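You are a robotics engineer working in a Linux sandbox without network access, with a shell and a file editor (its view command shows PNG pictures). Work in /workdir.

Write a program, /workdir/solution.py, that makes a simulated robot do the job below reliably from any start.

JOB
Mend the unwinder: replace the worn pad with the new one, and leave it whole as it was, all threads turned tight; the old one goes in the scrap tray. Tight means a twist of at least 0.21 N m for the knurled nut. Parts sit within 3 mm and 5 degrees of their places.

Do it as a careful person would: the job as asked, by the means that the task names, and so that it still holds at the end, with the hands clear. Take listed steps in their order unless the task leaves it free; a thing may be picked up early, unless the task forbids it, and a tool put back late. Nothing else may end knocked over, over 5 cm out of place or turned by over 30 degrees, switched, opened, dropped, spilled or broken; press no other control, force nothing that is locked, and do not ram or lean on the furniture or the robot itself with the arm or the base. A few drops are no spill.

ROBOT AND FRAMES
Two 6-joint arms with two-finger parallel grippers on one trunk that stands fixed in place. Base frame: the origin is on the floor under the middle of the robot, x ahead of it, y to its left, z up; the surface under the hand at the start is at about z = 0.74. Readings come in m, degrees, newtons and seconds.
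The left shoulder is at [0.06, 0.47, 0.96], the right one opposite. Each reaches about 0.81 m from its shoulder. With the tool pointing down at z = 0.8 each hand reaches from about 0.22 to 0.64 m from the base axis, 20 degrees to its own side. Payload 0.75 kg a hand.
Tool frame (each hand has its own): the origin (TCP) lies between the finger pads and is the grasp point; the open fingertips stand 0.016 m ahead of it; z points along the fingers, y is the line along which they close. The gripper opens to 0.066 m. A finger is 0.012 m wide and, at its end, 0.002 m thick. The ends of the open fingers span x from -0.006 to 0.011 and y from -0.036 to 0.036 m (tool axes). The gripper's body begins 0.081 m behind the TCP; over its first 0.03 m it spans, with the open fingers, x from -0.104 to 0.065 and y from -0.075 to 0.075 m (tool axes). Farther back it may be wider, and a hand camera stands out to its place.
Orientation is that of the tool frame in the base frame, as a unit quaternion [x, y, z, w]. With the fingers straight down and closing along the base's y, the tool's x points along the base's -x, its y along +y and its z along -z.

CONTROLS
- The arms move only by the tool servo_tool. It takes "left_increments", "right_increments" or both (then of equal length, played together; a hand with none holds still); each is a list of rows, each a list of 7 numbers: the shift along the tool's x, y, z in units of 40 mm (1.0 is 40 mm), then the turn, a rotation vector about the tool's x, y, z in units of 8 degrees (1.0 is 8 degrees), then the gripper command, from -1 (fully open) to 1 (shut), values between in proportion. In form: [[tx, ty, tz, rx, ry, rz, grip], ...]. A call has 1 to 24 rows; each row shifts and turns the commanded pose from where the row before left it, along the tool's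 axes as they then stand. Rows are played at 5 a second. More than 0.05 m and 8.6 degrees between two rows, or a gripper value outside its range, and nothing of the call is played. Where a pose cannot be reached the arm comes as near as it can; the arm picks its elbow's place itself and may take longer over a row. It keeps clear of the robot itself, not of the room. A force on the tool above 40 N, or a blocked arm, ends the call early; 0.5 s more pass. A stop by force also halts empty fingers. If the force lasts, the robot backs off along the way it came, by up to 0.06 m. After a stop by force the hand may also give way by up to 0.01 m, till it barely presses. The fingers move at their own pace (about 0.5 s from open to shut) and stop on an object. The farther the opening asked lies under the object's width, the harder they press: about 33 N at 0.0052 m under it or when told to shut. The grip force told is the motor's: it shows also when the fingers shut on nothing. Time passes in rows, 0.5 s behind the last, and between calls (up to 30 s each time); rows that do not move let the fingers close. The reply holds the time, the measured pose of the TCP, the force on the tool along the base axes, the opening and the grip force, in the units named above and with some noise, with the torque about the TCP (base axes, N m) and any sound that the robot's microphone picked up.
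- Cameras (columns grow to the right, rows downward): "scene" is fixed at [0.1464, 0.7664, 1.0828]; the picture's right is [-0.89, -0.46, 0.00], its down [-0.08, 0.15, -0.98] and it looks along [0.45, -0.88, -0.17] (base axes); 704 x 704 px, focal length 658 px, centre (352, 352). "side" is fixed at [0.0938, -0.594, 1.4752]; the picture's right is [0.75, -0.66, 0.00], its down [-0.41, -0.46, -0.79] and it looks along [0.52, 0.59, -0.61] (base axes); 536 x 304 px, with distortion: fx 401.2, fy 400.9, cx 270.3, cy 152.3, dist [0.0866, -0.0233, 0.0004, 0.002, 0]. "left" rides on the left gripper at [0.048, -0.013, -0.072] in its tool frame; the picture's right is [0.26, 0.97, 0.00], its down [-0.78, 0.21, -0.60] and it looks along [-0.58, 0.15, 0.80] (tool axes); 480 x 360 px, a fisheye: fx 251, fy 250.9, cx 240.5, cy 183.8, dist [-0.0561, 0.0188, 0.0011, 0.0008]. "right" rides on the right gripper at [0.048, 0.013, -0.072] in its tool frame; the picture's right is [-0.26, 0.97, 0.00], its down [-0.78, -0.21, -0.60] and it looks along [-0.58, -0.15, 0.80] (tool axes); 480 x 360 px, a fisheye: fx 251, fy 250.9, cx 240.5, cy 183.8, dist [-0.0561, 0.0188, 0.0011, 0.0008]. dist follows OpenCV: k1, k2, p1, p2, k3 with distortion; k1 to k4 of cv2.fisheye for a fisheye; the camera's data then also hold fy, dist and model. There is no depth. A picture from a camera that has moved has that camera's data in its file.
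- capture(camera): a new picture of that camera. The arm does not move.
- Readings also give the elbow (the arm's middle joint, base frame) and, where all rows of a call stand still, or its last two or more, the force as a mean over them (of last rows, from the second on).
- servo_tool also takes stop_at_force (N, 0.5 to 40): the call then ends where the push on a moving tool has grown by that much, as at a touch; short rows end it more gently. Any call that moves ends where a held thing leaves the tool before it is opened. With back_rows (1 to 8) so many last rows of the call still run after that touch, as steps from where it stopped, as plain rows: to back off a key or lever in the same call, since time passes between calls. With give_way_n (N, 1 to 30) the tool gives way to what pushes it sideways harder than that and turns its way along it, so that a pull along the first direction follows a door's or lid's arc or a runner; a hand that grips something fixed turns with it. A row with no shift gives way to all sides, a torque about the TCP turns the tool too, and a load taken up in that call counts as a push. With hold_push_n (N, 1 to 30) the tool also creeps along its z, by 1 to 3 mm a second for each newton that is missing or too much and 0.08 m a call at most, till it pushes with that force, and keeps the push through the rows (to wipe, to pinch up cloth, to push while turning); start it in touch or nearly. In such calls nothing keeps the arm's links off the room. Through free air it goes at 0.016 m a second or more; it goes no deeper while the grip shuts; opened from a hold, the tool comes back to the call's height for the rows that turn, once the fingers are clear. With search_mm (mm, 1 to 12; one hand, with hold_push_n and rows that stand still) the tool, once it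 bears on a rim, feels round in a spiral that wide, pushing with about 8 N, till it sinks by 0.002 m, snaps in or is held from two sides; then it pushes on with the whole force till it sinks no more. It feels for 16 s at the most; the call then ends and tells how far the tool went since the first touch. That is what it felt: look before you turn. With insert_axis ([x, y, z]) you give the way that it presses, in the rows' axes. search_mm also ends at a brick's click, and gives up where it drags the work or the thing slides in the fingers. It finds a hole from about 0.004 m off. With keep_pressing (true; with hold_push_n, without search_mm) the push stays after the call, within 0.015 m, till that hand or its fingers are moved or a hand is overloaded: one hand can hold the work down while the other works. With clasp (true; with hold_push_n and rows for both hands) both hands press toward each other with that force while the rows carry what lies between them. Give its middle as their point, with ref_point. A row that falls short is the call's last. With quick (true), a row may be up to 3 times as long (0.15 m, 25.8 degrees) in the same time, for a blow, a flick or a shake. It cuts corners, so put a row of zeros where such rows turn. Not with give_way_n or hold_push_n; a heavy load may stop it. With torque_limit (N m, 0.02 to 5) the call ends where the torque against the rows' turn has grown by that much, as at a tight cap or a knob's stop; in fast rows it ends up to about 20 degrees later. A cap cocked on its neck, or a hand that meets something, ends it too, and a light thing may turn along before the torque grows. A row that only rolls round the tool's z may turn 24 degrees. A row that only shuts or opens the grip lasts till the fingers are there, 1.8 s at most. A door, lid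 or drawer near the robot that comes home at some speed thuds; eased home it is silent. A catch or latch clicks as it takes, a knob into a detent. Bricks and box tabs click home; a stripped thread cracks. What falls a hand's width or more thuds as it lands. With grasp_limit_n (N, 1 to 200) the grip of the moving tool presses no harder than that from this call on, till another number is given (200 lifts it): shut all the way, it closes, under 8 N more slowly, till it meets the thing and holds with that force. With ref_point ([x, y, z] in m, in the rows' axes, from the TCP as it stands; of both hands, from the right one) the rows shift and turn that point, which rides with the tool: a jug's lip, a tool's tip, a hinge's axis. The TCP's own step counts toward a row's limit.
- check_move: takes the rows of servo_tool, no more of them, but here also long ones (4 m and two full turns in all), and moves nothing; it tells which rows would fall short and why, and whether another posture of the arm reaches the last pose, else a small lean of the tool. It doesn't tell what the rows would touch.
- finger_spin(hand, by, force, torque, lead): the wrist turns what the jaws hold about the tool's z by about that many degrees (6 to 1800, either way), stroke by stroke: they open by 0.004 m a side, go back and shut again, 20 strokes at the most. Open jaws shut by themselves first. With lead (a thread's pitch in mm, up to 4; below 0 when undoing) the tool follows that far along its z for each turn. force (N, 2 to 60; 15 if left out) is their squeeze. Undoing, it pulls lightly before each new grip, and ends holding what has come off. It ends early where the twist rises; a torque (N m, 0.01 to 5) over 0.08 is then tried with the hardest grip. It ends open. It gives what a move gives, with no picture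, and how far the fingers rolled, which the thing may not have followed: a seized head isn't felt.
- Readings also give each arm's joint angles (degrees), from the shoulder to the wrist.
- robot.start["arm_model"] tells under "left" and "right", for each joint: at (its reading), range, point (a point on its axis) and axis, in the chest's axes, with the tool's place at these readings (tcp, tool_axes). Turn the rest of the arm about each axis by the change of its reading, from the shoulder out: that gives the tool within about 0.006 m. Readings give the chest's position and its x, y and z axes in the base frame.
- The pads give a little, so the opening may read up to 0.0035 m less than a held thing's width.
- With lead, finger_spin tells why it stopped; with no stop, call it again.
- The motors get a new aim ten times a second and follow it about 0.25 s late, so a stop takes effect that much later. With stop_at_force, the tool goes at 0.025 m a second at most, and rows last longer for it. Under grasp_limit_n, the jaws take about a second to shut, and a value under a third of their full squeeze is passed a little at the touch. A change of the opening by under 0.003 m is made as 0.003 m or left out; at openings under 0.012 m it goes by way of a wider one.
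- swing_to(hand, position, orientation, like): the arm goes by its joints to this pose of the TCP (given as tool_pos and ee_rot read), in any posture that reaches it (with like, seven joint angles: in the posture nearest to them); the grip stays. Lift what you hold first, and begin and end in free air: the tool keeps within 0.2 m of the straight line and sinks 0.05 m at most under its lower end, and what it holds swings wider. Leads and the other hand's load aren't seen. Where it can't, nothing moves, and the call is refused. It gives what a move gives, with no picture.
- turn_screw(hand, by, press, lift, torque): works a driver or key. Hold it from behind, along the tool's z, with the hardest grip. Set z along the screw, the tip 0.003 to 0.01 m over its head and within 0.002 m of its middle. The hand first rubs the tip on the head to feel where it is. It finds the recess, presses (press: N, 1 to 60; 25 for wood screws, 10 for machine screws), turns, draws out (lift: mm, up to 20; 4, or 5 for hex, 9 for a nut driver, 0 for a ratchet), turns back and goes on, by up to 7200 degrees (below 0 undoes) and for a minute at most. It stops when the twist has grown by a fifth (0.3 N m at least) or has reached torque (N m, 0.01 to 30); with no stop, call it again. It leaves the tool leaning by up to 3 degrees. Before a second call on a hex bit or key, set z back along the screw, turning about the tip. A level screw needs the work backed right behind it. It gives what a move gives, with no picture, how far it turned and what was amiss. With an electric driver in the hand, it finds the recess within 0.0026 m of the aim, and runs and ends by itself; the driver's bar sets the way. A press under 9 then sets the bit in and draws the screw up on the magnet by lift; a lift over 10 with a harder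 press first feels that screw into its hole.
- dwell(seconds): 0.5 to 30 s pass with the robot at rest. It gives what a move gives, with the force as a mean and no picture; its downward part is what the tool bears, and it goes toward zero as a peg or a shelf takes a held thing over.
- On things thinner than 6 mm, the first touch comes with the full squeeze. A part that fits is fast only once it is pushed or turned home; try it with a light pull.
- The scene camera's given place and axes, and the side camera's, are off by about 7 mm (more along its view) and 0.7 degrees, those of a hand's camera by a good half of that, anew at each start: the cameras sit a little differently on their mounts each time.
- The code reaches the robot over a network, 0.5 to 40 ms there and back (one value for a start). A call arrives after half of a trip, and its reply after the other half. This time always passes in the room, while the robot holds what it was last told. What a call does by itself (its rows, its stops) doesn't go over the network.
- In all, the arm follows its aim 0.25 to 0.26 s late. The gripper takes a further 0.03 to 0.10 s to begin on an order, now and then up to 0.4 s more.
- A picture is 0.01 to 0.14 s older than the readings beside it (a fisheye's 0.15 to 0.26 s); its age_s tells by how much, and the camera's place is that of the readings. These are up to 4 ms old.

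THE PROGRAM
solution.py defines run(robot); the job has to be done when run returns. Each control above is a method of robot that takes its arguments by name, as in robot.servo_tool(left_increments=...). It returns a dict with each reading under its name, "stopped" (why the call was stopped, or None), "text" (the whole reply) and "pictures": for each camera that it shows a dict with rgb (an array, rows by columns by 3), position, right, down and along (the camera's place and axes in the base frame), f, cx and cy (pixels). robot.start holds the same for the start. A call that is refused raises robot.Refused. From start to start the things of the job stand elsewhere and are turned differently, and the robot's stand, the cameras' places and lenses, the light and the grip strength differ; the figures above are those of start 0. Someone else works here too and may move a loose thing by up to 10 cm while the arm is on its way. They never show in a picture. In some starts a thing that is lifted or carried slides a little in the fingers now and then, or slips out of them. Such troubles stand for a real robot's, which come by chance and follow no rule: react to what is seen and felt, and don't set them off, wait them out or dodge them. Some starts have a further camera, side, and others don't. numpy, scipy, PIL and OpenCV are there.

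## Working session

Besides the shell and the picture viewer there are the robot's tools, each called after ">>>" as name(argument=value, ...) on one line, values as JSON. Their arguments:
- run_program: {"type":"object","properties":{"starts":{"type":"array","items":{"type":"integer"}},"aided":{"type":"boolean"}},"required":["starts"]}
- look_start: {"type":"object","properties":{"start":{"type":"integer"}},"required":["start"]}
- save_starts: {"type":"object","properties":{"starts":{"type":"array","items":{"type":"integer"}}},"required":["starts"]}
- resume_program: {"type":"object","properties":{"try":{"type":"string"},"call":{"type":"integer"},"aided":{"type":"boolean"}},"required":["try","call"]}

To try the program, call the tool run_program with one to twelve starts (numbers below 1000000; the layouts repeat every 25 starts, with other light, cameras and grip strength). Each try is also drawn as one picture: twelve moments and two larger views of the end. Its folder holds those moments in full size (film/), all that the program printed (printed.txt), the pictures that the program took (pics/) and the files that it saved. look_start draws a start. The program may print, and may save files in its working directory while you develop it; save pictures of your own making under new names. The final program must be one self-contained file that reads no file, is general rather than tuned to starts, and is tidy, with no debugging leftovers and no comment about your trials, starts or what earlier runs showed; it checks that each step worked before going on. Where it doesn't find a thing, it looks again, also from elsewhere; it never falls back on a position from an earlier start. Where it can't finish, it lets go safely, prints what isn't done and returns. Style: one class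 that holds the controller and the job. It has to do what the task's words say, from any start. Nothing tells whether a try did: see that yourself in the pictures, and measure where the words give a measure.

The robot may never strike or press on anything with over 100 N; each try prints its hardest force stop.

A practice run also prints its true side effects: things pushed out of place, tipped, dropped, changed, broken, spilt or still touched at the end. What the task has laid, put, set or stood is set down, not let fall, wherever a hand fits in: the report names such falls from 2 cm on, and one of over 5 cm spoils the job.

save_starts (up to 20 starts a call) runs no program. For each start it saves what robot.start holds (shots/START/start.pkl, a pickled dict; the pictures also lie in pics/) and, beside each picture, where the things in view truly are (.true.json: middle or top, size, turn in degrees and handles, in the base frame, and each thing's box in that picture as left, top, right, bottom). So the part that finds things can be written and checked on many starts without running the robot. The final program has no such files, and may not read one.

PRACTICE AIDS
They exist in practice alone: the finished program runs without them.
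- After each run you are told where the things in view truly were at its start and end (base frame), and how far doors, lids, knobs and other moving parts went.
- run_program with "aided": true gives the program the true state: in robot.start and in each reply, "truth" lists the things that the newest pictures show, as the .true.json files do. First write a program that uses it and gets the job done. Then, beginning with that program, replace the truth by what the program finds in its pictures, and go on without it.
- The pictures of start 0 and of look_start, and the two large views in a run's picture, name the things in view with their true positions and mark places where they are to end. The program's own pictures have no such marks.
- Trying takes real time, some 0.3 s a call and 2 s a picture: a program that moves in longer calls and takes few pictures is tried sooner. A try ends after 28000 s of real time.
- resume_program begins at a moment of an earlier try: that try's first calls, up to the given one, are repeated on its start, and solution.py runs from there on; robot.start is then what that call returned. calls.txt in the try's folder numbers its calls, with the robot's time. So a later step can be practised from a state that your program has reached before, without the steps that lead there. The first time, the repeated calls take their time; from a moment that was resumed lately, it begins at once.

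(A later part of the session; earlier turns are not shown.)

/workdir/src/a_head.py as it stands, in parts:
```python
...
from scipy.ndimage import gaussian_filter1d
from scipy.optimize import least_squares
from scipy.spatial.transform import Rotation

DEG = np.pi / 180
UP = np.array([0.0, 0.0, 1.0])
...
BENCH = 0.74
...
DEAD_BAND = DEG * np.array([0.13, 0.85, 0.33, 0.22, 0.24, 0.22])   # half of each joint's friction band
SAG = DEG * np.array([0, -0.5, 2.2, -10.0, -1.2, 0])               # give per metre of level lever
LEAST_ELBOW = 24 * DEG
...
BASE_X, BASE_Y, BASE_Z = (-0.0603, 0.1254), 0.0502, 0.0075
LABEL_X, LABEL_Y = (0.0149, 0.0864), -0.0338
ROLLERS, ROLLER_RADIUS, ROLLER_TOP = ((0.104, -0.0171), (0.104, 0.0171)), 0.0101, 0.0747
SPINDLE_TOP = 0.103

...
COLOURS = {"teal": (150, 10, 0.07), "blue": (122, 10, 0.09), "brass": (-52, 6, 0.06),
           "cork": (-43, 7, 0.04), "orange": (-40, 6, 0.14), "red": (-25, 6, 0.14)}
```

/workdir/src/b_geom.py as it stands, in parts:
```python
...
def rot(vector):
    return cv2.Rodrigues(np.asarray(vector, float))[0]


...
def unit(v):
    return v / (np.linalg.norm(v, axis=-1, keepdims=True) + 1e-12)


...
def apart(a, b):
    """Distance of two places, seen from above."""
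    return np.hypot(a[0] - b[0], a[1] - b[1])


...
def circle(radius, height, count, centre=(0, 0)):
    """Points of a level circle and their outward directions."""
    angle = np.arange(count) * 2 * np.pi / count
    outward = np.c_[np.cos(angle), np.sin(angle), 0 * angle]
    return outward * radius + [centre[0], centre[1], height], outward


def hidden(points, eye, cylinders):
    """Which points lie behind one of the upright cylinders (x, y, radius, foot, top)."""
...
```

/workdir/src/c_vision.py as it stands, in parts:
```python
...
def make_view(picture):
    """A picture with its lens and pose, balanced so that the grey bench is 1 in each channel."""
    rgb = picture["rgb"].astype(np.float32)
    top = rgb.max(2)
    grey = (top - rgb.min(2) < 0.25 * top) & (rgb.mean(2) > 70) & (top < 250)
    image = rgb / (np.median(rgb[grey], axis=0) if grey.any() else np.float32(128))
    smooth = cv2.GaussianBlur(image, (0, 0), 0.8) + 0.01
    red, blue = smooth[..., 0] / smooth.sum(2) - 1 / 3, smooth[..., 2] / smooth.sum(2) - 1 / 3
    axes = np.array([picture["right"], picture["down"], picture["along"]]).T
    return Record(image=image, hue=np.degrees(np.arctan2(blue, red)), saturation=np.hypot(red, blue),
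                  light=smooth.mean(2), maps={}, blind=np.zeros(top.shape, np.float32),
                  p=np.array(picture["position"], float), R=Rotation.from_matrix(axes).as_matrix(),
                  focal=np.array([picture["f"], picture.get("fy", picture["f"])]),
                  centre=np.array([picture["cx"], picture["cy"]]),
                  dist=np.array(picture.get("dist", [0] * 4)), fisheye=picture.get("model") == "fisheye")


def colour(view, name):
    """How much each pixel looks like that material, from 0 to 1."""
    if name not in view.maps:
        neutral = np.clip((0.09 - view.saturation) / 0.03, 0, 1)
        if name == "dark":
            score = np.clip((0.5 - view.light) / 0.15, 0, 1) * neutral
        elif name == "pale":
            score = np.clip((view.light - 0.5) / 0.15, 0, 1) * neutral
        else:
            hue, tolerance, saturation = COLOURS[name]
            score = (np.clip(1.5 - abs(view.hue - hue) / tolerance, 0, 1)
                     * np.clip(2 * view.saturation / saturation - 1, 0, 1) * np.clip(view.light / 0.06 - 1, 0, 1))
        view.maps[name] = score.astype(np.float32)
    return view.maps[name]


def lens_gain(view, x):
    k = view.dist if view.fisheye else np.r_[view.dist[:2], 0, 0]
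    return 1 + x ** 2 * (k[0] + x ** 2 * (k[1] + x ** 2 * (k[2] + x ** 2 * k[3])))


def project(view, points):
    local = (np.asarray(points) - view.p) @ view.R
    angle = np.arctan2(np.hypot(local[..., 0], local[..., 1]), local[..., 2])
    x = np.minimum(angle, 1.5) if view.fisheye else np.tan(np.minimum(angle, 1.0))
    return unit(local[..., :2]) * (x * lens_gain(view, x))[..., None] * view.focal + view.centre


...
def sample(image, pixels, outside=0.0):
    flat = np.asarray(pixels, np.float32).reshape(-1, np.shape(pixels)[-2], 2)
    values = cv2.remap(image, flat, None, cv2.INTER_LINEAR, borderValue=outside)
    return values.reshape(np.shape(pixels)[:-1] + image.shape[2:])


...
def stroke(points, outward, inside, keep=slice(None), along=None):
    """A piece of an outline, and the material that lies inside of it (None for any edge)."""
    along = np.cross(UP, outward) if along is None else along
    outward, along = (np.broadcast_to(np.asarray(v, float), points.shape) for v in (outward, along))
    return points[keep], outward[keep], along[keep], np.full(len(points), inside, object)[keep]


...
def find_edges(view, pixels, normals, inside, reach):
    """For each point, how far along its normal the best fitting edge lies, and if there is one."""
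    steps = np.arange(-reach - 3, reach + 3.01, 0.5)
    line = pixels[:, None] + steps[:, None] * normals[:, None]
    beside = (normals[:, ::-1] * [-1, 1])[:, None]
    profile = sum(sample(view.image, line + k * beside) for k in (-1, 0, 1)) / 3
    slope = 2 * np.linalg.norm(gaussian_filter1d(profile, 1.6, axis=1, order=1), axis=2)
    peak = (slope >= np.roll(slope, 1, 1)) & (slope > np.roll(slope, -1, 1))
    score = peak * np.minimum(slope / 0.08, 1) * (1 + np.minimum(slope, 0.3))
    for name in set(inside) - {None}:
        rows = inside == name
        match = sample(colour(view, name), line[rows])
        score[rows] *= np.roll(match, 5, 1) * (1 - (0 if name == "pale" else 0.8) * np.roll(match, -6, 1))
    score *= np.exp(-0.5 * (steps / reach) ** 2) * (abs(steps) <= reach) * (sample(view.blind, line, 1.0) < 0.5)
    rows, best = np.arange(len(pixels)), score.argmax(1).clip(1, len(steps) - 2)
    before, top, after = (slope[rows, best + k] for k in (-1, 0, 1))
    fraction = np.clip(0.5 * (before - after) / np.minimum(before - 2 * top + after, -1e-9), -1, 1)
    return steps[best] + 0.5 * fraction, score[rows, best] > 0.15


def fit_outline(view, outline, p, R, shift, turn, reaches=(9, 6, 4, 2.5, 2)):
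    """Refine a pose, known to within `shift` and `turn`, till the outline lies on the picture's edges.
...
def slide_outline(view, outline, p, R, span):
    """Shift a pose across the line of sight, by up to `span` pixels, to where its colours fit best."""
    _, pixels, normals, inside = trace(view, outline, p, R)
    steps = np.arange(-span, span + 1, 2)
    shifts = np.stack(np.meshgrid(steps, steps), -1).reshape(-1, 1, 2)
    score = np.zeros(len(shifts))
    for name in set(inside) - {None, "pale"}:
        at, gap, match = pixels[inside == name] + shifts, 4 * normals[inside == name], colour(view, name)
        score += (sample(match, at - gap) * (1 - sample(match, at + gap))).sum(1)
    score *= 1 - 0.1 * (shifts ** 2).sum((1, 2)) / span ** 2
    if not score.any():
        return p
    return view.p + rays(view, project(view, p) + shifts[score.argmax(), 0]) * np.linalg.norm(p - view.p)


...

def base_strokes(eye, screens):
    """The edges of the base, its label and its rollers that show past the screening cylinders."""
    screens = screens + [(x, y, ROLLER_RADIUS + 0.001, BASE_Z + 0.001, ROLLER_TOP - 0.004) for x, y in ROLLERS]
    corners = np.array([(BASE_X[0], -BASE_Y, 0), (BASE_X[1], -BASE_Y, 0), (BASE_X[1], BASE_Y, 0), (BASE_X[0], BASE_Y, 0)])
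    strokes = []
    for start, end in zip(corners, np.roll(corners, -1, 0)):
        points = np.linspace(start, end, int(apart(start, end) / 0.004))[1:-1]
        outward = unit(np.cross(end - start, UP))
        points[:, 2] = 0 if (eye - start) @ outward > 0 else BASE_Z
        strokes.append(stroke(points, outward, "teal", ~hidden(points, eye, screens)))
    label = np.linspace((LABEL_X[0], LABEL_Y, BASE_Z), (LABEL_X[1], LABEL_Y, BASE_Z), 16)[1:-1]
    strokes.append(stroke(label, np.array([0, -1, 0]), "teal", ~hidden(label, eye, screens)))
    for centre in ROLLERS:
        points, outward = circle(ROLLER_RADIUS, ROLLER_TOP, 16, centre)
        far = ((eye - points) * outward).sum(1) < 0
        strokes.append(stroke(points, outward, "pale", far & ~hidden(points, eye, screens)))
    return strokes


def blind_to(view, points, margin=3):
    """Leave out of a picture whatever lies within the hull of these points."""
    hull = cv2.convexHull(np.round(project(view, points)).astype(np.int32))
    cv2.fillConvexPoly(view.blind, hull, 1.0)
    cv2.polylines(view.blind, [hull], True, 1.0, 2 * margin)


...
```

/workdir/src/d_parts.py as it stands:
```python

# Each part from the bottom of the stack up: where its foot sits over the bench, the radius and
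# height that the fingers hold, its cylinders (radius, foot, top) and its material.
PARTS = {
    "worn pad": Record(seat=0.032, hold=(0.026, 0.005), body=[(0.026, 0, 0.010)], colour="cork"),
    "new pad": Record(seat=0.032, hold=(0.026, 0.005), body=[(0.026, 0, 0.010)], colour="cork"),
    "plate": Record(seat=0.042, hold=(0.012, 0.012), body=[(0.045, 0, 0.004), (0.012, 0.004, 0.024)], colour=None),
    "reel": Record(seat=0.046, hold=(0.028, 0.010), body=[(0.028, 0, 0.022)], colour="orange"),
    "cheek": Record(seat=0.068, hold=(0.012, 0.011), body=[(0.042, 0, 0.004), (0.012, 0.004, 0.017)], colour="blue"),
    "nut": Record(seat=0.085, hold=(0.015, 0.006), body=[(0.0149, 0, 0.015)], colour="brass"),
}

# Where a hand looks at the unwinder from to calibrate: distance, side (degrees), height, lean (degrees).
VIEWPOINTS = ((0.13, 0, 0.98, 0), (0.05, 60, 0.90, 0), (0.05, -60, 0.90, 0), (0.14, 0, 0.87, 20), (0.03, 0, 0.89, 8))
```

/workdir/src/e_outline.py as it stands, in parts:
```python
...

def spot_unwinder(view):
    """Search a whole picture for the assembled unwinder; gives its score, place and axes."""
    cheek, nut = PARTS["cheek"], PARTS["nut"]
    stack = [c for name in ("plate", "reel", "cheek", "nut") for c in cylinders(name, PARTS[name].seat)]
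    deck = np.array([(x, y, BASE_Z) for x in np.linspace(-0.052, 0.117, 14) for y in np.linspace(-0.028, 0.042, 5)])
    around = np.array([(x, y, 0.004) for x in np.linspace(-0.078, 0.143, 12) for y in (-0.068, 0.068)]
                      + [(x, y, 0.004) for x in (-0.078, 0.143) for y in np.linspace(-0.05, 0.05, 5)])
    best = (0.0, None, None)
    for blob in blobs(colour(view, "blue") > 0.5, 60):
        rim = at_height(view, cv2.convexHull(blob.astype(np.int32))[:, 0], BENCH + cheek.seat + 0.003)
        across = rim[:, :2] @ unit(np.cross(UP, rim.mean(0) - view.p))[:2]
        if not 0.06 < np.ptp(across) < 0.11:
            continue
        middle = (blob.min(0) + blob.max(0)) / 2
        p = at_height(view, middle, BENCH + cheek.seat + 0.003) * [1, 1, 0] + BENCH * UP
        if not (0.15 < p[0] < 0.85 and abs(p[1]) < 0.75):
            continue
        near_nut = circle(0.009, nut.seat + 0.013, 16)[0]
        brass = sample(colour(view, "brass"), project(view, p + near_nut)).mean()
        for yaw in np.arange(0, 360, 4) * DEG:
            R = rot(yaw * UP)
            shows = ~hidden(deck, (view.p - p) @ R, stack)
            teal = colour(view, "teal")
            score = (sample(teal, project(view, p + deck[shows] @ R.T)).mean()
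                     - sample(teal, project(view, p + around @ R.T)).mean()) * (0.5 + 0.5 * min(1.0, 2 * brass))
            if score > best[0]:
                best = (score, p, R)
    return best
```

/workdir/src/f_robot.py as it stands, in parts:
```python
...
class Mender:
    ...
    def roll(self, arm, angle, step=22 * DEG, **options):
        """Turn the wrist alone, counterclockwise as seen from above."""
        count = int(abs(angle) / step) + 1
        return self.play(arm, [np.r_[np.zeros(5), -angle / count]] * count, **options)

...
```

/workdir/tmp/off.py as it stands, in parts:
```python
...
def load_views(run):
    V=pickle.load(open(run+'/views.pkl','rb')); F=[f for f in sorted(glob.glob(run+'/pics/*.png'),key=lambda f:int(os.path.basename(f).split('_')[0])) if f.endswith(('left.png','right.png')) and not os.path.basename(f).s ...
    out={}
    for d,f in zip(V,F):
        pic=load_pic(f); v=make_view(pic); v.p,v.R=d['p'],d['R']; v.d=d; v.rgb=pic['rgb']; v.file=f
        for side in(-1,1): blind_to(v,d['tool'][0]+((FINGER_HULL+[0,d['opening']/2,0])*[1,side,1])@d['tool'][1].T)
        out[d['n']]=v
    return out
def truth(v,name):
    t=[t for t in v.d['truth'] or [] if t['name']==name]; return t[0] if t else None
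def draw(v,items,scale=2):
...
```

View /workdir/tmp/a.png

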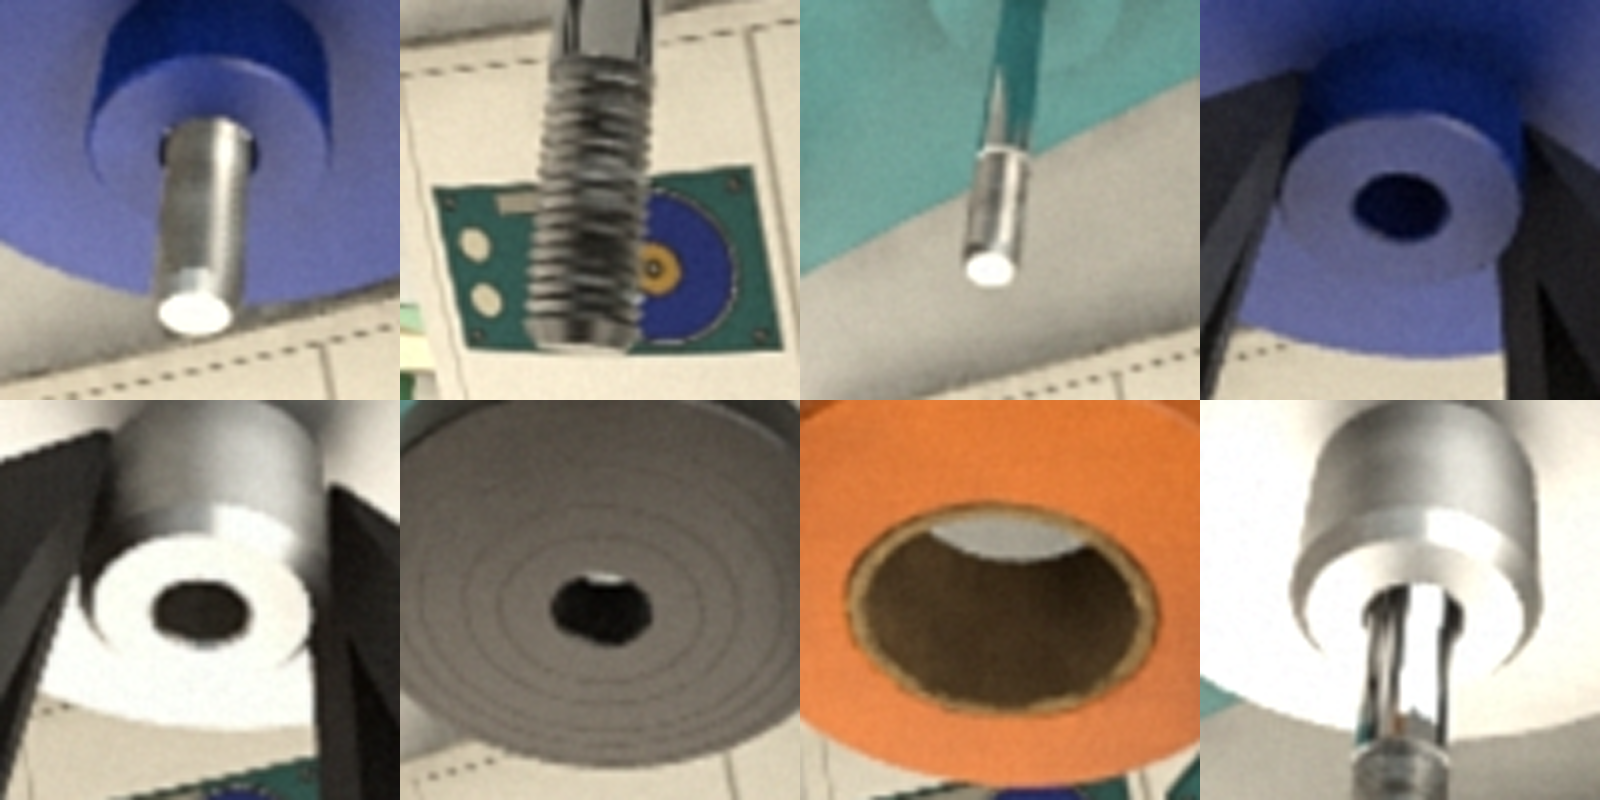

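```bash
cd /workdir; python3 - <<'E'
s=open('src/a_head.py').read()
s=s.replace("from scipy.optimize import least_squares\n","from scipy.optimize import least_squares\nfrom scipy.signal import fftconvolve\n")
s=s.replace("SPINDLE_TOP = 0.103","SPINDLE_TOP, THREAD_TOP, THREAD_PITCH = 0.104, 0.0925, 0.00125\nTRAY_HALF, TRAY_FLOOR, TRAY_TOP = 0.055, 0.003, 0.022")
s=s.replace("SAG = DEG","DROOP = DEG * np.array([0, 0.7, -0.3, 0, 0.3, 0])                  # the middle of that band\nSAG = DEG")
open('src/a_head.py','w').write(s)
open('src/d_parts.py','w').write('''
# Each part: the height of its foot on the spindle, its cylinders (radius, foot, top), the rim of its
# hole, its material, the width that the fingers take and how far over its foot their tips end.
PARTS = {
    "worn pad": Record(seat=0.032, body=[(0.026, 0, 0.010)], hole=0.0046, colour="grey", width=0.052, tips=0.001),
    "new pad": Record(seat=0.032, body=[(0.026, 0, 0.010)], hole=0.0044, colour="cork", width=0.052, tips=0.001),
    "plate": Record(seat=0.042, body=[(0.045, 0, 0.004), (0.0125, 0.004, 0.024)], hole=0.0045, colour="grey",
                    width=0.025, tips=0.008),
    "reel": Record(seat=0.046, body=[(0.028, 0, 0.022)], hole=0.0151, colour="orange", width=0.056, tips=0.005),
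    "cheek": Record(seat=0.068, body=[(0.042, 0, 0.004), (0.012, 0.004, 0.017)], hole=0.0044, colour="blue",
                    width=0.024, tips=0.0058),
    "nut": Record(seat=0.085, body=[(0.0147, 0, 0.015)], hole=0.0045, colour="brass", width=0.030, tips=0.002),
}

# Where a hand looks at the unwinder from to calibrate: distance, side (degrees), height, lean (degrees).
VIEWPOINTS = ((0.13, 0, 0.98, 0), (0.05, 60, 0.90, 0), (0.05, -60, 0.90, 0), (0.14, 0, 0.87, 20), (0.03, 0, 0.89, 8))
''')
s=open('src/c_vision.py').read()
s=s.replace('''    axes = np.array([picture["right"], picture["down"], picture["along"]]).T
''','''    axes = np.array([picture["right"], picture["down"], picture["along"]]).T
    rows, columns = np.indices(top.shape)
    unlit = np.hypot(columns - picture["cx"], rows - picture["cy"]) > 1.02 * picture["f"]
''').replace("blind=np.zeros(top.shape, np.float32),","blind=unlit.astype(np.float32),\n                  glare=cv2.GaussianBlur((top > 245).astype(np.float32), (0, 0), 0.8),")
a=s.index("def colour("); b=s.index("def lens_gain")
s=s[:a]+'''def colour(view, name):
    """How much each pixel looks like that material, from 0 to 1."""
    if name not in view.maps:
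        neutral = np.clip((0.09 - view.saturation) / 0.03, 0, 1)
        if name == "dark":
            score = np.clip((0.5 - view.light) / 0.15, 0, 1) * neutral
        elif name == "grey":
            score = neutral
        else:
            hue, tolerance, saturation = COLOURS[name]
            score = (np.clip(1.5 - abs(view.hue - hue) / (tolerance * (1 + 3 * view.glare)), 0, 1)
                     * np.clip(2 * view.saturation / (saturation * (1 - 0.7 * view.glare)) - 1, 0, 1)
                     * np.clip(view.light / 0.06 - 1, 0, 1))
        view.maps[name] = score.astype(np.float32)
    return view.maps[name]


'''+s[b:]
s=s.replace('(0 if name == "pale" else 0.8)','(0 if name == "grey" else 0.8)').replace('{None, "pale"}','{None, "grey"}')
a=s.index("def base_strokes"); b=s.index("def blind_to")
s=s[:a]+s[b:]
s+='''

def from_above(view, centre, span, z, pitch):
    """A square grid at height z, the pixels that show it, and where these can be trusted."""
    steps = np.arange(-span, span, pitch)
    grid = np.stack([*np.meshgrid(centre[0] + steps, centre[1] + steps), np.full((len(steps),) * 2, z)], -1)
    pixels = project(view, grid)
    seen = (sample(view.blind, pixels, 1.0) < 0.1) & (unit(view.p - grid)[..., 2] > 0.3)
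    return grid, pixels, cv2.erode(seen.astype(np.uint8), np.ones((5, 5))) > 0


def peaks(score, least, count):
    """The indices of the highest local maxima."""
    score = score.astype(np.float32)
    found = np.argwhere((score >= cv2.dilate(score, np.ones((9, 9)))) & (score > least))
    return sorted(map(tuple, found), key=lambda index: -score[index])[:count]
'''
open('src/c_vision.py','w').write(s)
s=open('src/e_outline.py').read()
s='''

def box_strokes(xs, ys, height, inside, eye, screens=()):
    """The outline of a box that stands on the bench."""
    corners = np.array([(xs[0], ys[0], 0), (xs[1], ys[0], 0), (xs[1], ys[1], 0), (xs[0], ys[1], 0)])
    strokes = []
    for start, end in zip(corners, np.roll(corners, -1, 0)):
        points = np.linspace(start, end, int(apart(start, end) / 0.004))[1:-1]
        outward = unit(np.cross(end - start, UP))
        points[:, 2] = 0 if (eye - start) @ outward > 0 else height
        strokes.append(stroke(points, outward, inside, ~hidden(points, eye, screens)))
    return strokes


def cylinders(name, foot=0.0):
    return [(0, 0, radius + 0.002, foot + low, foot + high) for radius, low, high in PARTS[name].body]


def part_strokes(name, eye, foot=0.0, screens=()):
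    """The rim of a part against what lies behind it, and the rim of its hole."""
    part = PARTS[name]
    radius, low, high = part.body[0]
    points, outward = circle(radius, foot + high, 72)
    if name != "nut":
        points[((eye - points) * outward).sum(1) > 0, 2] = foot + low
    hole, away = circle(part.hole, foot + part.body[-1][2], 24)
    return [stroke(points, outward, None if part.colour == "grey" else part.colour,
                   ~hidden(points, eye, cylinders(name, foot)[1:] + list(screens))),
            stroke(hole, away, None, ~hidden(hole, eye, screens))]


def part_outline(name, spindle=0.0):
    """The outline of a part, with so much of the spindle standing over its foot."""
    screens = [(0, 0, 0.0055, 0, spindle)] if spindle else []
    return lambda eye: part_strokes(name, eye, 0.0, screens)


def unwinder_outline(stack):
    """The outline of the unwinder with these parts on its spindle."""
    spindle = (0, 0, 0.0055, 0.032, SPINDLE_TOP)
    screens = [(0, 0, 0.021, BASE_Z + 0.001, 0.032), spindle]
    screens += [(x, y, ROLLER_RADIUS + 0.001, BASE_Z + 0.001, ROLLER_TOP - 0.004) for x, y in ROLLERS]
    screens += [c for name in stack for c in cylinders(name, PARTS[name].seat)]

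    def outline(eye):
        strokes = box_strokes(BASE_X, (-BASE_Y, BASE_Y), BASE_Z, "teal", eye, screens)
        label = np.linspace((LABEL_X[0], LABEL_Y, BASE_Z), (LABEL_X[1], LABEL_Y, BASE_Z), 16)[1:-1]
        strokes.append(stroke(label, np.array([0, -1, 0]), "teal", ~hidden(label, eye, screens)))
        for centre in ROLLERS:
            points, outward = circle(ROLLER_RADIUS, ROLLER_TOP, 16, centre)
            far = ((eye - points) * outward).sum(1) < 0
            strokes.append(stroke(points, outward, "grey", far & ~hidden(points, eye, screens)))
        if "nut" in stack:
            strokes += part_strokes("nut", eye, PARTS["nut"].seat, [spindle])[:1]
            strokes += part_strokes("cheek", eye, PARTS["cheek"].seat, cylinders("nut", PARTS["nut"].seat))[:1]
        return strokes
    return outline


def tray_outline(eye):
    return box_strokes((-TRAY_HALF, TRAY_HALF), (-TRAY_HALF, TRAY_HALF), TRAY_TOP, "red", eye)


def looks_like(view, name, p, R):
    """Whether the face of a part at this pose has the right material."""
    part = PARTS[name]
    radius, _, top = part.body[0]
    pixels = project(view, p + np.vstack([circle(share * radius, top, 36)[0] for share in (0.7, 0.85)]) @ R.T)
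    pixels = pixels[sample(view.blind, pixels, 1.0) < 0.5]
    if len(pixels) < 10:
        return False
    light = sample(view.light, pixels)
    speckled = np.median(abs(light - sample(cv2.GaussianBlur(view.light, (0, 0), 3), pixels))) > 0.04 * light.mean()
    return (sample(colour(view, part.colour), pixels).mean() > 0.4
            and (speckled == (part.colour == "cork") or part.colour not in ("cork", "orange")))


def fit_part(view, name, p, R, turn=0.5 * DEG, spindle=0.0):
    """The fitted pose of a part that is expected near this one, or None."""
    fit = fit_outline(view, part_outline(name, spindle), p, R, 0.003, turn, (6, 4, 3, 2, 2))
    return fit if fit.count >= 28 and fit.share > 0.68 and looks_like(view, name, fit.p, fit.R) else None


def spot_part(view, name, near, span, **options):
    """Search for an upright part at the height of `near`, by the ring that its rim makes from above."""
    radius, _, top = PARTS[name].body[0]
    pitch = 0.0012
    grid, pixels, seen = from_above(view, near, span + radius, near[2] + top, pitch)
    down, across = np.gradient(cv2.GaussianBlur(sample(view.image, pixels), (0, 0), 0.8), axis=(0, 1))
    field = seen * ((across + 1j * down) ** 2).sum(2) / ((across ** 2 + down ** 2).sum(2) + 0.025 ** 2)
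    steps = pitch * np.arange(-int(radius / pitch) - 3, int(radius / pitch) + 4)
    offsets = steps + 1j * steps[:, None]
    ring = np.exp(-0.5 * ((abs(offsets) - radius) / pitch) ** 2 - 2j * np.angle(offsets))
    score = fftconvolve(field, ring / abs(ring).sum(), "same").real
    fits = (fit_part(view, name, grid[index] - top * UP, np.eye(3), **options) for index in peaks(score, 0.15, 6))
    return next((fit for fit in fits if fit), None)


def spot_tray(view, near, span):
    """Search for the red tray; gives its fitted pose, or None."""
    pitch = 0.003
    grid, pixels, seen = from_above(view, near, span + TRAY_HALF, BENCH + TRAY_TOP / 2, pitch)
    red, steps = seen * sample(colour(view, "red"), pixels), pitch * np.arange(-35, 36)
    best = (0.3, None, None)
    for yaw in np.arange(0, 90, 5) * DEG:
        offsets = (steps + 1j * steps[:, None]) * np.exp(-1j * yaw)
        out = np.maximum(abs(offsets.real), abs(offsets.imag)) - TRAY_HALF
        inside, around = out < 0, (out > 0.003) & (out < 0.02)
        score = fftconvolve(red, inside / inside.sum() - around / around.sum(), "same")
        if score.max() > best[0]:
            best = (score.max(), grid.reshape(-1, 3)[score.argmax()] - TRAY_TOP / 2 * UP, rot(yaw * UP))
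    fit = best[1] is not None and fit_outline(view, tray_outline, *best[1:], 0.006, 3 * DEG, (14, 9, 6, 4, 3))
    return fit if fit and fit.count >= 40 and fit.share > 0.5 else None


'''+s[s.index("def spot_unwinder"):]
open('src/e_outline.py','w').write(s)
E
cat > tmp/t3.py <<'E'
exec(open('tmp/off.py').read())
V=load_views('runs/010_start8')
N={'new pad':'new pad','worn pad':'worn pad','plate':'reel plate','reel':'bonding tape reel','cheek':'reel cheek','nut':'knurled nut'}
T=[]
for n,v in V.items():
    items=[]
    for name,tn in N.items():
        t=truth(v,tn); t0=time.time()
        f=spot_part(v,name,np.array([.4,.2,.74]),0.3); dt=time.time()-t0
        on=t and abs(t['centre'][2]-.75)<.01
        if f: items.append((part_outline(name),f.p,f.R))
        if f or on: print(n,name,'bench',None if not f else ((f.p*1e3),f.count,round(f.share,2)),t and t['centre'],'%.2fs'%dt)
        if t and not on:
            foot=np.array(t['centre'])+[.0027,.004,-PARTS[name].body[-1][2]/2]; seated=abs(foot[2]-.74-PARTS[name].seat)<.003
            sp=SPINDLE_TOP-PARTS[name].seat if seated else 0
            f=fit_part(v,name,foot,np.eye(3),1.5*DEG,sp); g=spot_part(v,name,foot,0.02,turn=1.5*DEG,spindle=sp)
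            if f or not seated: print(n,name,'seated' if seated else 'HELD',None if not f else ((f.p-foot)*1e3,f.R[:2,2]/DEG,f.count,round(f.share,2)),g and (g.p-foot)*1e3)
            if f: items.append((part_outline(name,sp),f.p,f.R))
    f=spot_tray(v,np.array([.5,-.2,.74]),0.3)
    if f: print(n,'tray',f.p,f.count,f.share)
    if n in(294,311,320,338,347,363,372,395,406,410,355,382): T.append(draw(v,items,1.3))
cv2.imwrite('tmp/a.png',np.vstack([np.hstack(T[i:i+3]) for i in(0,3,6,9)]))
E
python3 tmp/t3.py
```

```text
294 new pad bench None [0.39, 0.127, 0.745] 0.18s
294 plate bench (array([603.36,  10.88, 734.81]), np.int64(53), np.float64(0.7)) [0.483, 0.104, 0.794] 0.14s
294 nut bench (array([300.86,  69.24, 737.09]), np.int64(94), np.float64(0.98)) [0.297, 0.065, 0.747] 0.08s
298 new pad bench (array([391.55, 131.09, 739.39]), np.int64(90), np.float64(0.94)) [0.39, 0.127, 0.745] 0.08s
298 cheek seated (array([-0.07,  0.43, -0.  ]), array([0.23, 0.01]), np.int64(74), np.float64(0.9)) [-0.11  0.45  0.06]
298 nut bench (array([298.98,  67.99, 737.87]), np.int64(93), np.float64(0.99)) [0.297, 0.065, 0.747] 0.09s
303 new pad bench None [0.39, 0.127, 0.745] 0.14s
303 cheek seated (array([-0.07,  0.3 ,  0.58]), array([0.48, 0.04]), np.int64(79), np.float64(0.98)) [-0.07  0.3   0.58]
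303 nut bench None [0.297, 0.065, 0.747] 0.13s
307 new pad bench None [0.39, 0.127, 0.745] 0.14s
307 cheek seated (array([0.33, 0.65, 0.7 ]), array([-0.2 ,  0.25]), np.int64(62), np.float64(0.94)) [0.33 0.65 0.7 ]
307 nut bench None [0.297, 0.065, 0.747] 0.13s
311 new pad bench None [0.39, 0.127, 0.745] 0.14s
311 cheek HELD (array([-1.14, -0.  ,  0.5 ]), array([ 0.88, -0.24]), np.int64(75), np.float64(1.0)) [-1.14  0.    0.51]
311 nut bench None [0.297, 0.065, 0.747] 0.13s
320 new pad bench (array([391.88, 132.42, 739.2 ]), np.int64(91), np.float64(0.95)) [0.39, 0.127, 0.745] 0.09s
320 plate seated (array([ 4.64,  0.26, -1.48]), array([-0.1,  0.6]), np.int64(64), np.float64(0.74)) None
320 cheek bench (array([305.49, 201.43, 739.46]), np.int64(96), np.float64(1.0)) [0.306, 0.196, 0.748] 0.10s
320 nut bench None [0.297, 0.065, 0.747] 0.13s
324 new pad bench (array([391.42, 130.78, 739.18]), np.int64(81), np.float64(0.84)) [0.39, 0.127, 0.745] 0.09s
324 plate seated (array([ 1.4 , -0.9 , -1.51]), array([-0.17,  0.21]), np.int64(64), np.float64(0.79)) [ 1.32 -0.85 -1.43]
324 reel seated (array([ 0.19, -0.04, -1.04]), array([-0.12, -0.12]), np.int64(73), np.float64(0.83)) [ 0.13 -0.   -0.99]
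324 cheek bench None [0.306, 0.196, 0.748] 0.15s
324 nut bench (array([298.44,  66.87, 736.71]), np.int64(95), np.float64(0.99)) [0.297, 0.065, 0.747] 0.08s
327 new pad bench None [0.39, 0.127, 0.745] 0.14s
327 plate seated (array([ 0.3 ,  0.2 , -0.51]), array([-0.3 ,  0.73]), np.int64(69), np.float64(0.93)) [ 0.3   0.21 -0.51]
327 reel seated (array([ 0.09,  0.13, -0.48]), array([ 0.44, -0.24]), np.int64(83), np.float64(0.97)) [ 0.09  0.13 -0.48]
327 cheek bench None [0.306, 0.196, 0.748] 0.14s
327 nut bench None [0.297, 0.065, 0.747] 0.13s
334 new pad bench None [0.39, 0.127, 0.745] 0.14s
334 reel seated (array([0.06, 0.78, 0.55]), array([ 0.19, -0.34]), np.int64(80), np.float64(0.99)) [0.06 0.78 0.55]
334 cheek bench None [0.306, 0.196, 0.748] 0.14s
334 nut bench None [0.297, 0.065, 0.747] 0.13s
338 new pad bench None [0.39, 0.127, 0.745] 0.13s
338 plate seated (array([-0.16,  0.08, -0.88]), array([-0.76,  1.37]), np.int64(56), np.float64(0.75)) [-0.18  0.08 -0.87]
338 reel HELD (array([-0.11, -0.08,  0.51]), array([-0.46, -0.42]), np.int64(74), np.float64(0.92)) [-0.11 -0.08  0.51]
338 cheek bench None [0.306, 0.196, 0.748] 0.15s
338 nut bench None [0.297, 0.065, 0.747] 0.13s
347 new pad bench None [0.39, 0.127, 0.745] 0.14s
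347 reel bench (array([404.93, 276.72, 739.92]), np.int64(95), np.float64(0.99)) [0.406, 0.272, 0.751] 0.09s
347 cheek bench (array([304.48, 199.12, 738.99]), np.int64(34), np.float64(1.0)) [0.306, 0.196, 0.748] 0.11s
347 nut bench (array([414.57, 273.04, 733.38]), np.int64(78), np.float64(0.81)) [0.297, 0.065, 0.747] 0.07s
351 new pad bench (array([391.33, 130.68, 739.54]), np.int64(85), np.float64(0.89)) [0.39, 0.127, 0.745] 0.08s
351 plate seated (array([ 0.33, -0.72, -0.54]), array([ 1.24, -0.41]), np.int64(74), np.float64(0.91)) [ 0.28 -0.69 -0.48]
351 reel bench (array([406.46, 276.61, 739.14]), np.int64(48), np.float64(0.69)) [0.406, 0.272, 0.751] 0.09s
351 cheek bench None [0.306, 0.196, 0.748] 0.15s
351 nut bench (array([298.39,  66.54, 736.76]), np.int64(95), np.float64(0.99)) [0.297, 0.065, 0.747] 0.07s
355 new pad bench None [0.39, 0.127, 0.745] 0.14s
355 plate seated (array([-0.43,  0.21, -0.93]), array([-0.28,  0.79]), np.int64(74), np.float64(0.99)) [-0.43  0.21 -0.93]
355 reel bench None [0.406, 0.272, 0.751] 0.14s
355 cheek bench None [0.306, 0.196, 0.748] 0.15s
355 nut bench None [0.297, 0.065, 0.747] 0.13s
359 new pad bench None [0.39, 0.127, 0.745] 0.13s
359 plate seated (array([-0.12,  0.45, -0.2 ]), array([-0.29,  0.45]), np.int64(58), np.float64(0.89)) [-0.12  0.45 -0.2 ]
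359 reel bench None [0.406, 0.272, 0.751] 0.13s
359 cheek bench None [0.306, 0.196, 0.748] 0.15s
359 nut bench None [0.297, 0.065, 0.747] 0.13s
363 new pad bench None [0.39, 0.127, 0.745] 0.13s
363 plate HELD (array([-0.19, -0.21,  0.09]), array([-0.25,  0.06]), np.int64(67), np.float64(0.91)) [-0.19 -0.21  0.09]
363 reel bench None [0.406, 0.272, 0.751] 0.14s
363 cheek bench None [0.306, 0.196, 0.748] 0.15s
363 nut bench None [0.297, 0.065, 0.747] 0.13s
372 new pad bench None [0.39, 0.127, 0.745] 0.14s
372 plate bench (array([486.41, 381.15, 739.88]), np.int64(91), np.float64(0.95)) [0.488, 0.377, 0.752] 0.09s
372 reel bench (array([404.6 , 274.81, 740.05]), np.int64(28), np.float64(1.0)) [0.406, 0.272, 0.751] 0.11s
372 cheek bench None [0.306, 0.196, 0.748] 0.14s
372 nut bench None [0.297, 0.065, 0.747] 0.13s
376 new pad bench (array([391.44, 130.74, 739.67]), np.int64(88), np.float64(0.92)) [0.39, 0.127, 0.745] 0.08s
376 worn pad seated (array([-0.75, -0.05, -0.7 ]), array([ 0.7 , -0.38]), np.int64(73), np.float64(0.99)) [-0.88  0.04 -0.55]
376 plate bench (array([490.87, 387.33, 735.84]), np.int64(61), np.float64(0.88)) [0.488, 0.377, 0.752] 0.09s
376 reel bench (array([406.22, 276.52, 739.4 ]), np.int64(47), np.float64(0.7)) [0.406, 0.272, 0.751] 0.10s
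376 cheek bench None [0.306, 0.196, 0.748] 0.14s
376 nut bench (array([298.18,  65.92, 736.32]), np.int64(96), np.float64(1.0)) [0.297, 0.065, 0.747] 0.07s
382 new pad bench None [0.39, 0.127, 0.745] 0.13s
382 worn pad seated (array([-0.86,  0.44, -0.14]), array([ 0.57, -0.07]), np.int64(62), np.float64(0.95)) [-0.87  0.45 -0.11]
382 plate bench None [0.488, 0.377, 0.752] 0.14s
382 reel bench None [0.406, 0.272, 0.751] 0.13s
382 cheek bench None [0.306, 0.196, 0.748] 0.14s
382 nut bench None [0.297, 0.065, 0.747] 0.12s
391 new pad bench None [0.39, 0.127, 0.745] 0.13s
391 worn pad seated (array([-0.78,  0.78,  0.21]), array([ 0.37, -0.39]), np.int64(67), np.float64(0.92)) [-0.81  0.79  0.24]
391 plate bench None [0.488, 0.377, 0.752] 0.15s
391 reel bench None [0.406, 0.272, 0.751] 0.14s
391 cheek bench None [0.306, 0.196, 0.748] 0.14s
391 nut bench None [0.297, 0.065, 0.747] 0.13s
395 new pad bench None [0.39, 0.127, 0.745] 0.14s
395 worn pad HELD (array([-0.81, -0.2 ,  0.76]), array([0.89, 0.06]), np.int64(71), np.float64(0.91)) [-0.81 -0.2   0.76]
395 plate bench None [0.488, 0.377, 0.752] 0.14s
395 reel bench None [0.406, 0.272, 0.751] 0.13s
395 cheek bench None [0.306, 0.196, 0.748] 0.14s
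395 nut bench None [0.297, 0.065, 0.747] 0.13s
406 new pad bench None [0.39, 0.127, 0.745] 0.13s
406 worn pad bench (array([290.87, 319.29, 739.34]), np.int64(90), np.float64(0.94)) [0.293, 0.315, 0.745] 0.08s
406 plate bench None [0.488, 0.377, 0.752] 0.14s
406 reel bench (array([405.91, 276.32, 738.92]), np.int64(75), np.float64(0.78)) [0.406, 0.272, 0.751] 0.08s
406 cheek bench None [0.306, 0.196, 0.748] 0.14s
406 nut bench (array([421.93, 270.48, 736.55]), np.int64(84), np.float64(0.88)) [0.297, 0.065, 0.747] 0.07s
410 new pad bench (array([391.43, 131.08, 740.17]), np.int64(88), np.float64(0.92)) [0.39, 0.127, 0.745] 0.08s
410 worn pad bench None [0.293, 0.315, 0.745] 0.13s
410 plate bench (array([486.88, 383.24, 740.4 ]), np.int64(53), np.float64(0.91)) [0.488, 0.377, 0.752] 0.09s
410 reel bench (array([406.53, 276.73, 739.17]), np.int64(53), np.float64(0.73)) [0.406, 0.272, 0.751] 0.09s
410 cheek bench None [0.306, 0.196, 0.748] 0.14s
410 nut bench (array([298.7 ,  67.  , 737.23]), np.int64(96), np.float64(1.0)) [0.297, 0.065, 0.747] 0.07s
413 new pad bench None [0.39, 0.127, 0.745] 0.13s
413 worn pad bench None [0.293, 0.315, 0.745] 0.13s
413 plate bench None [0.488, 0.377, 0.752] 0.14s
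413 reel bench None [0.406, 0.272, 0.751] 0.13s
413 cheek bench None [0.306, 0.196, 0.748] 0.14s
413 nut bench None [0.297, 0.065, 0.747] 0.12s
```

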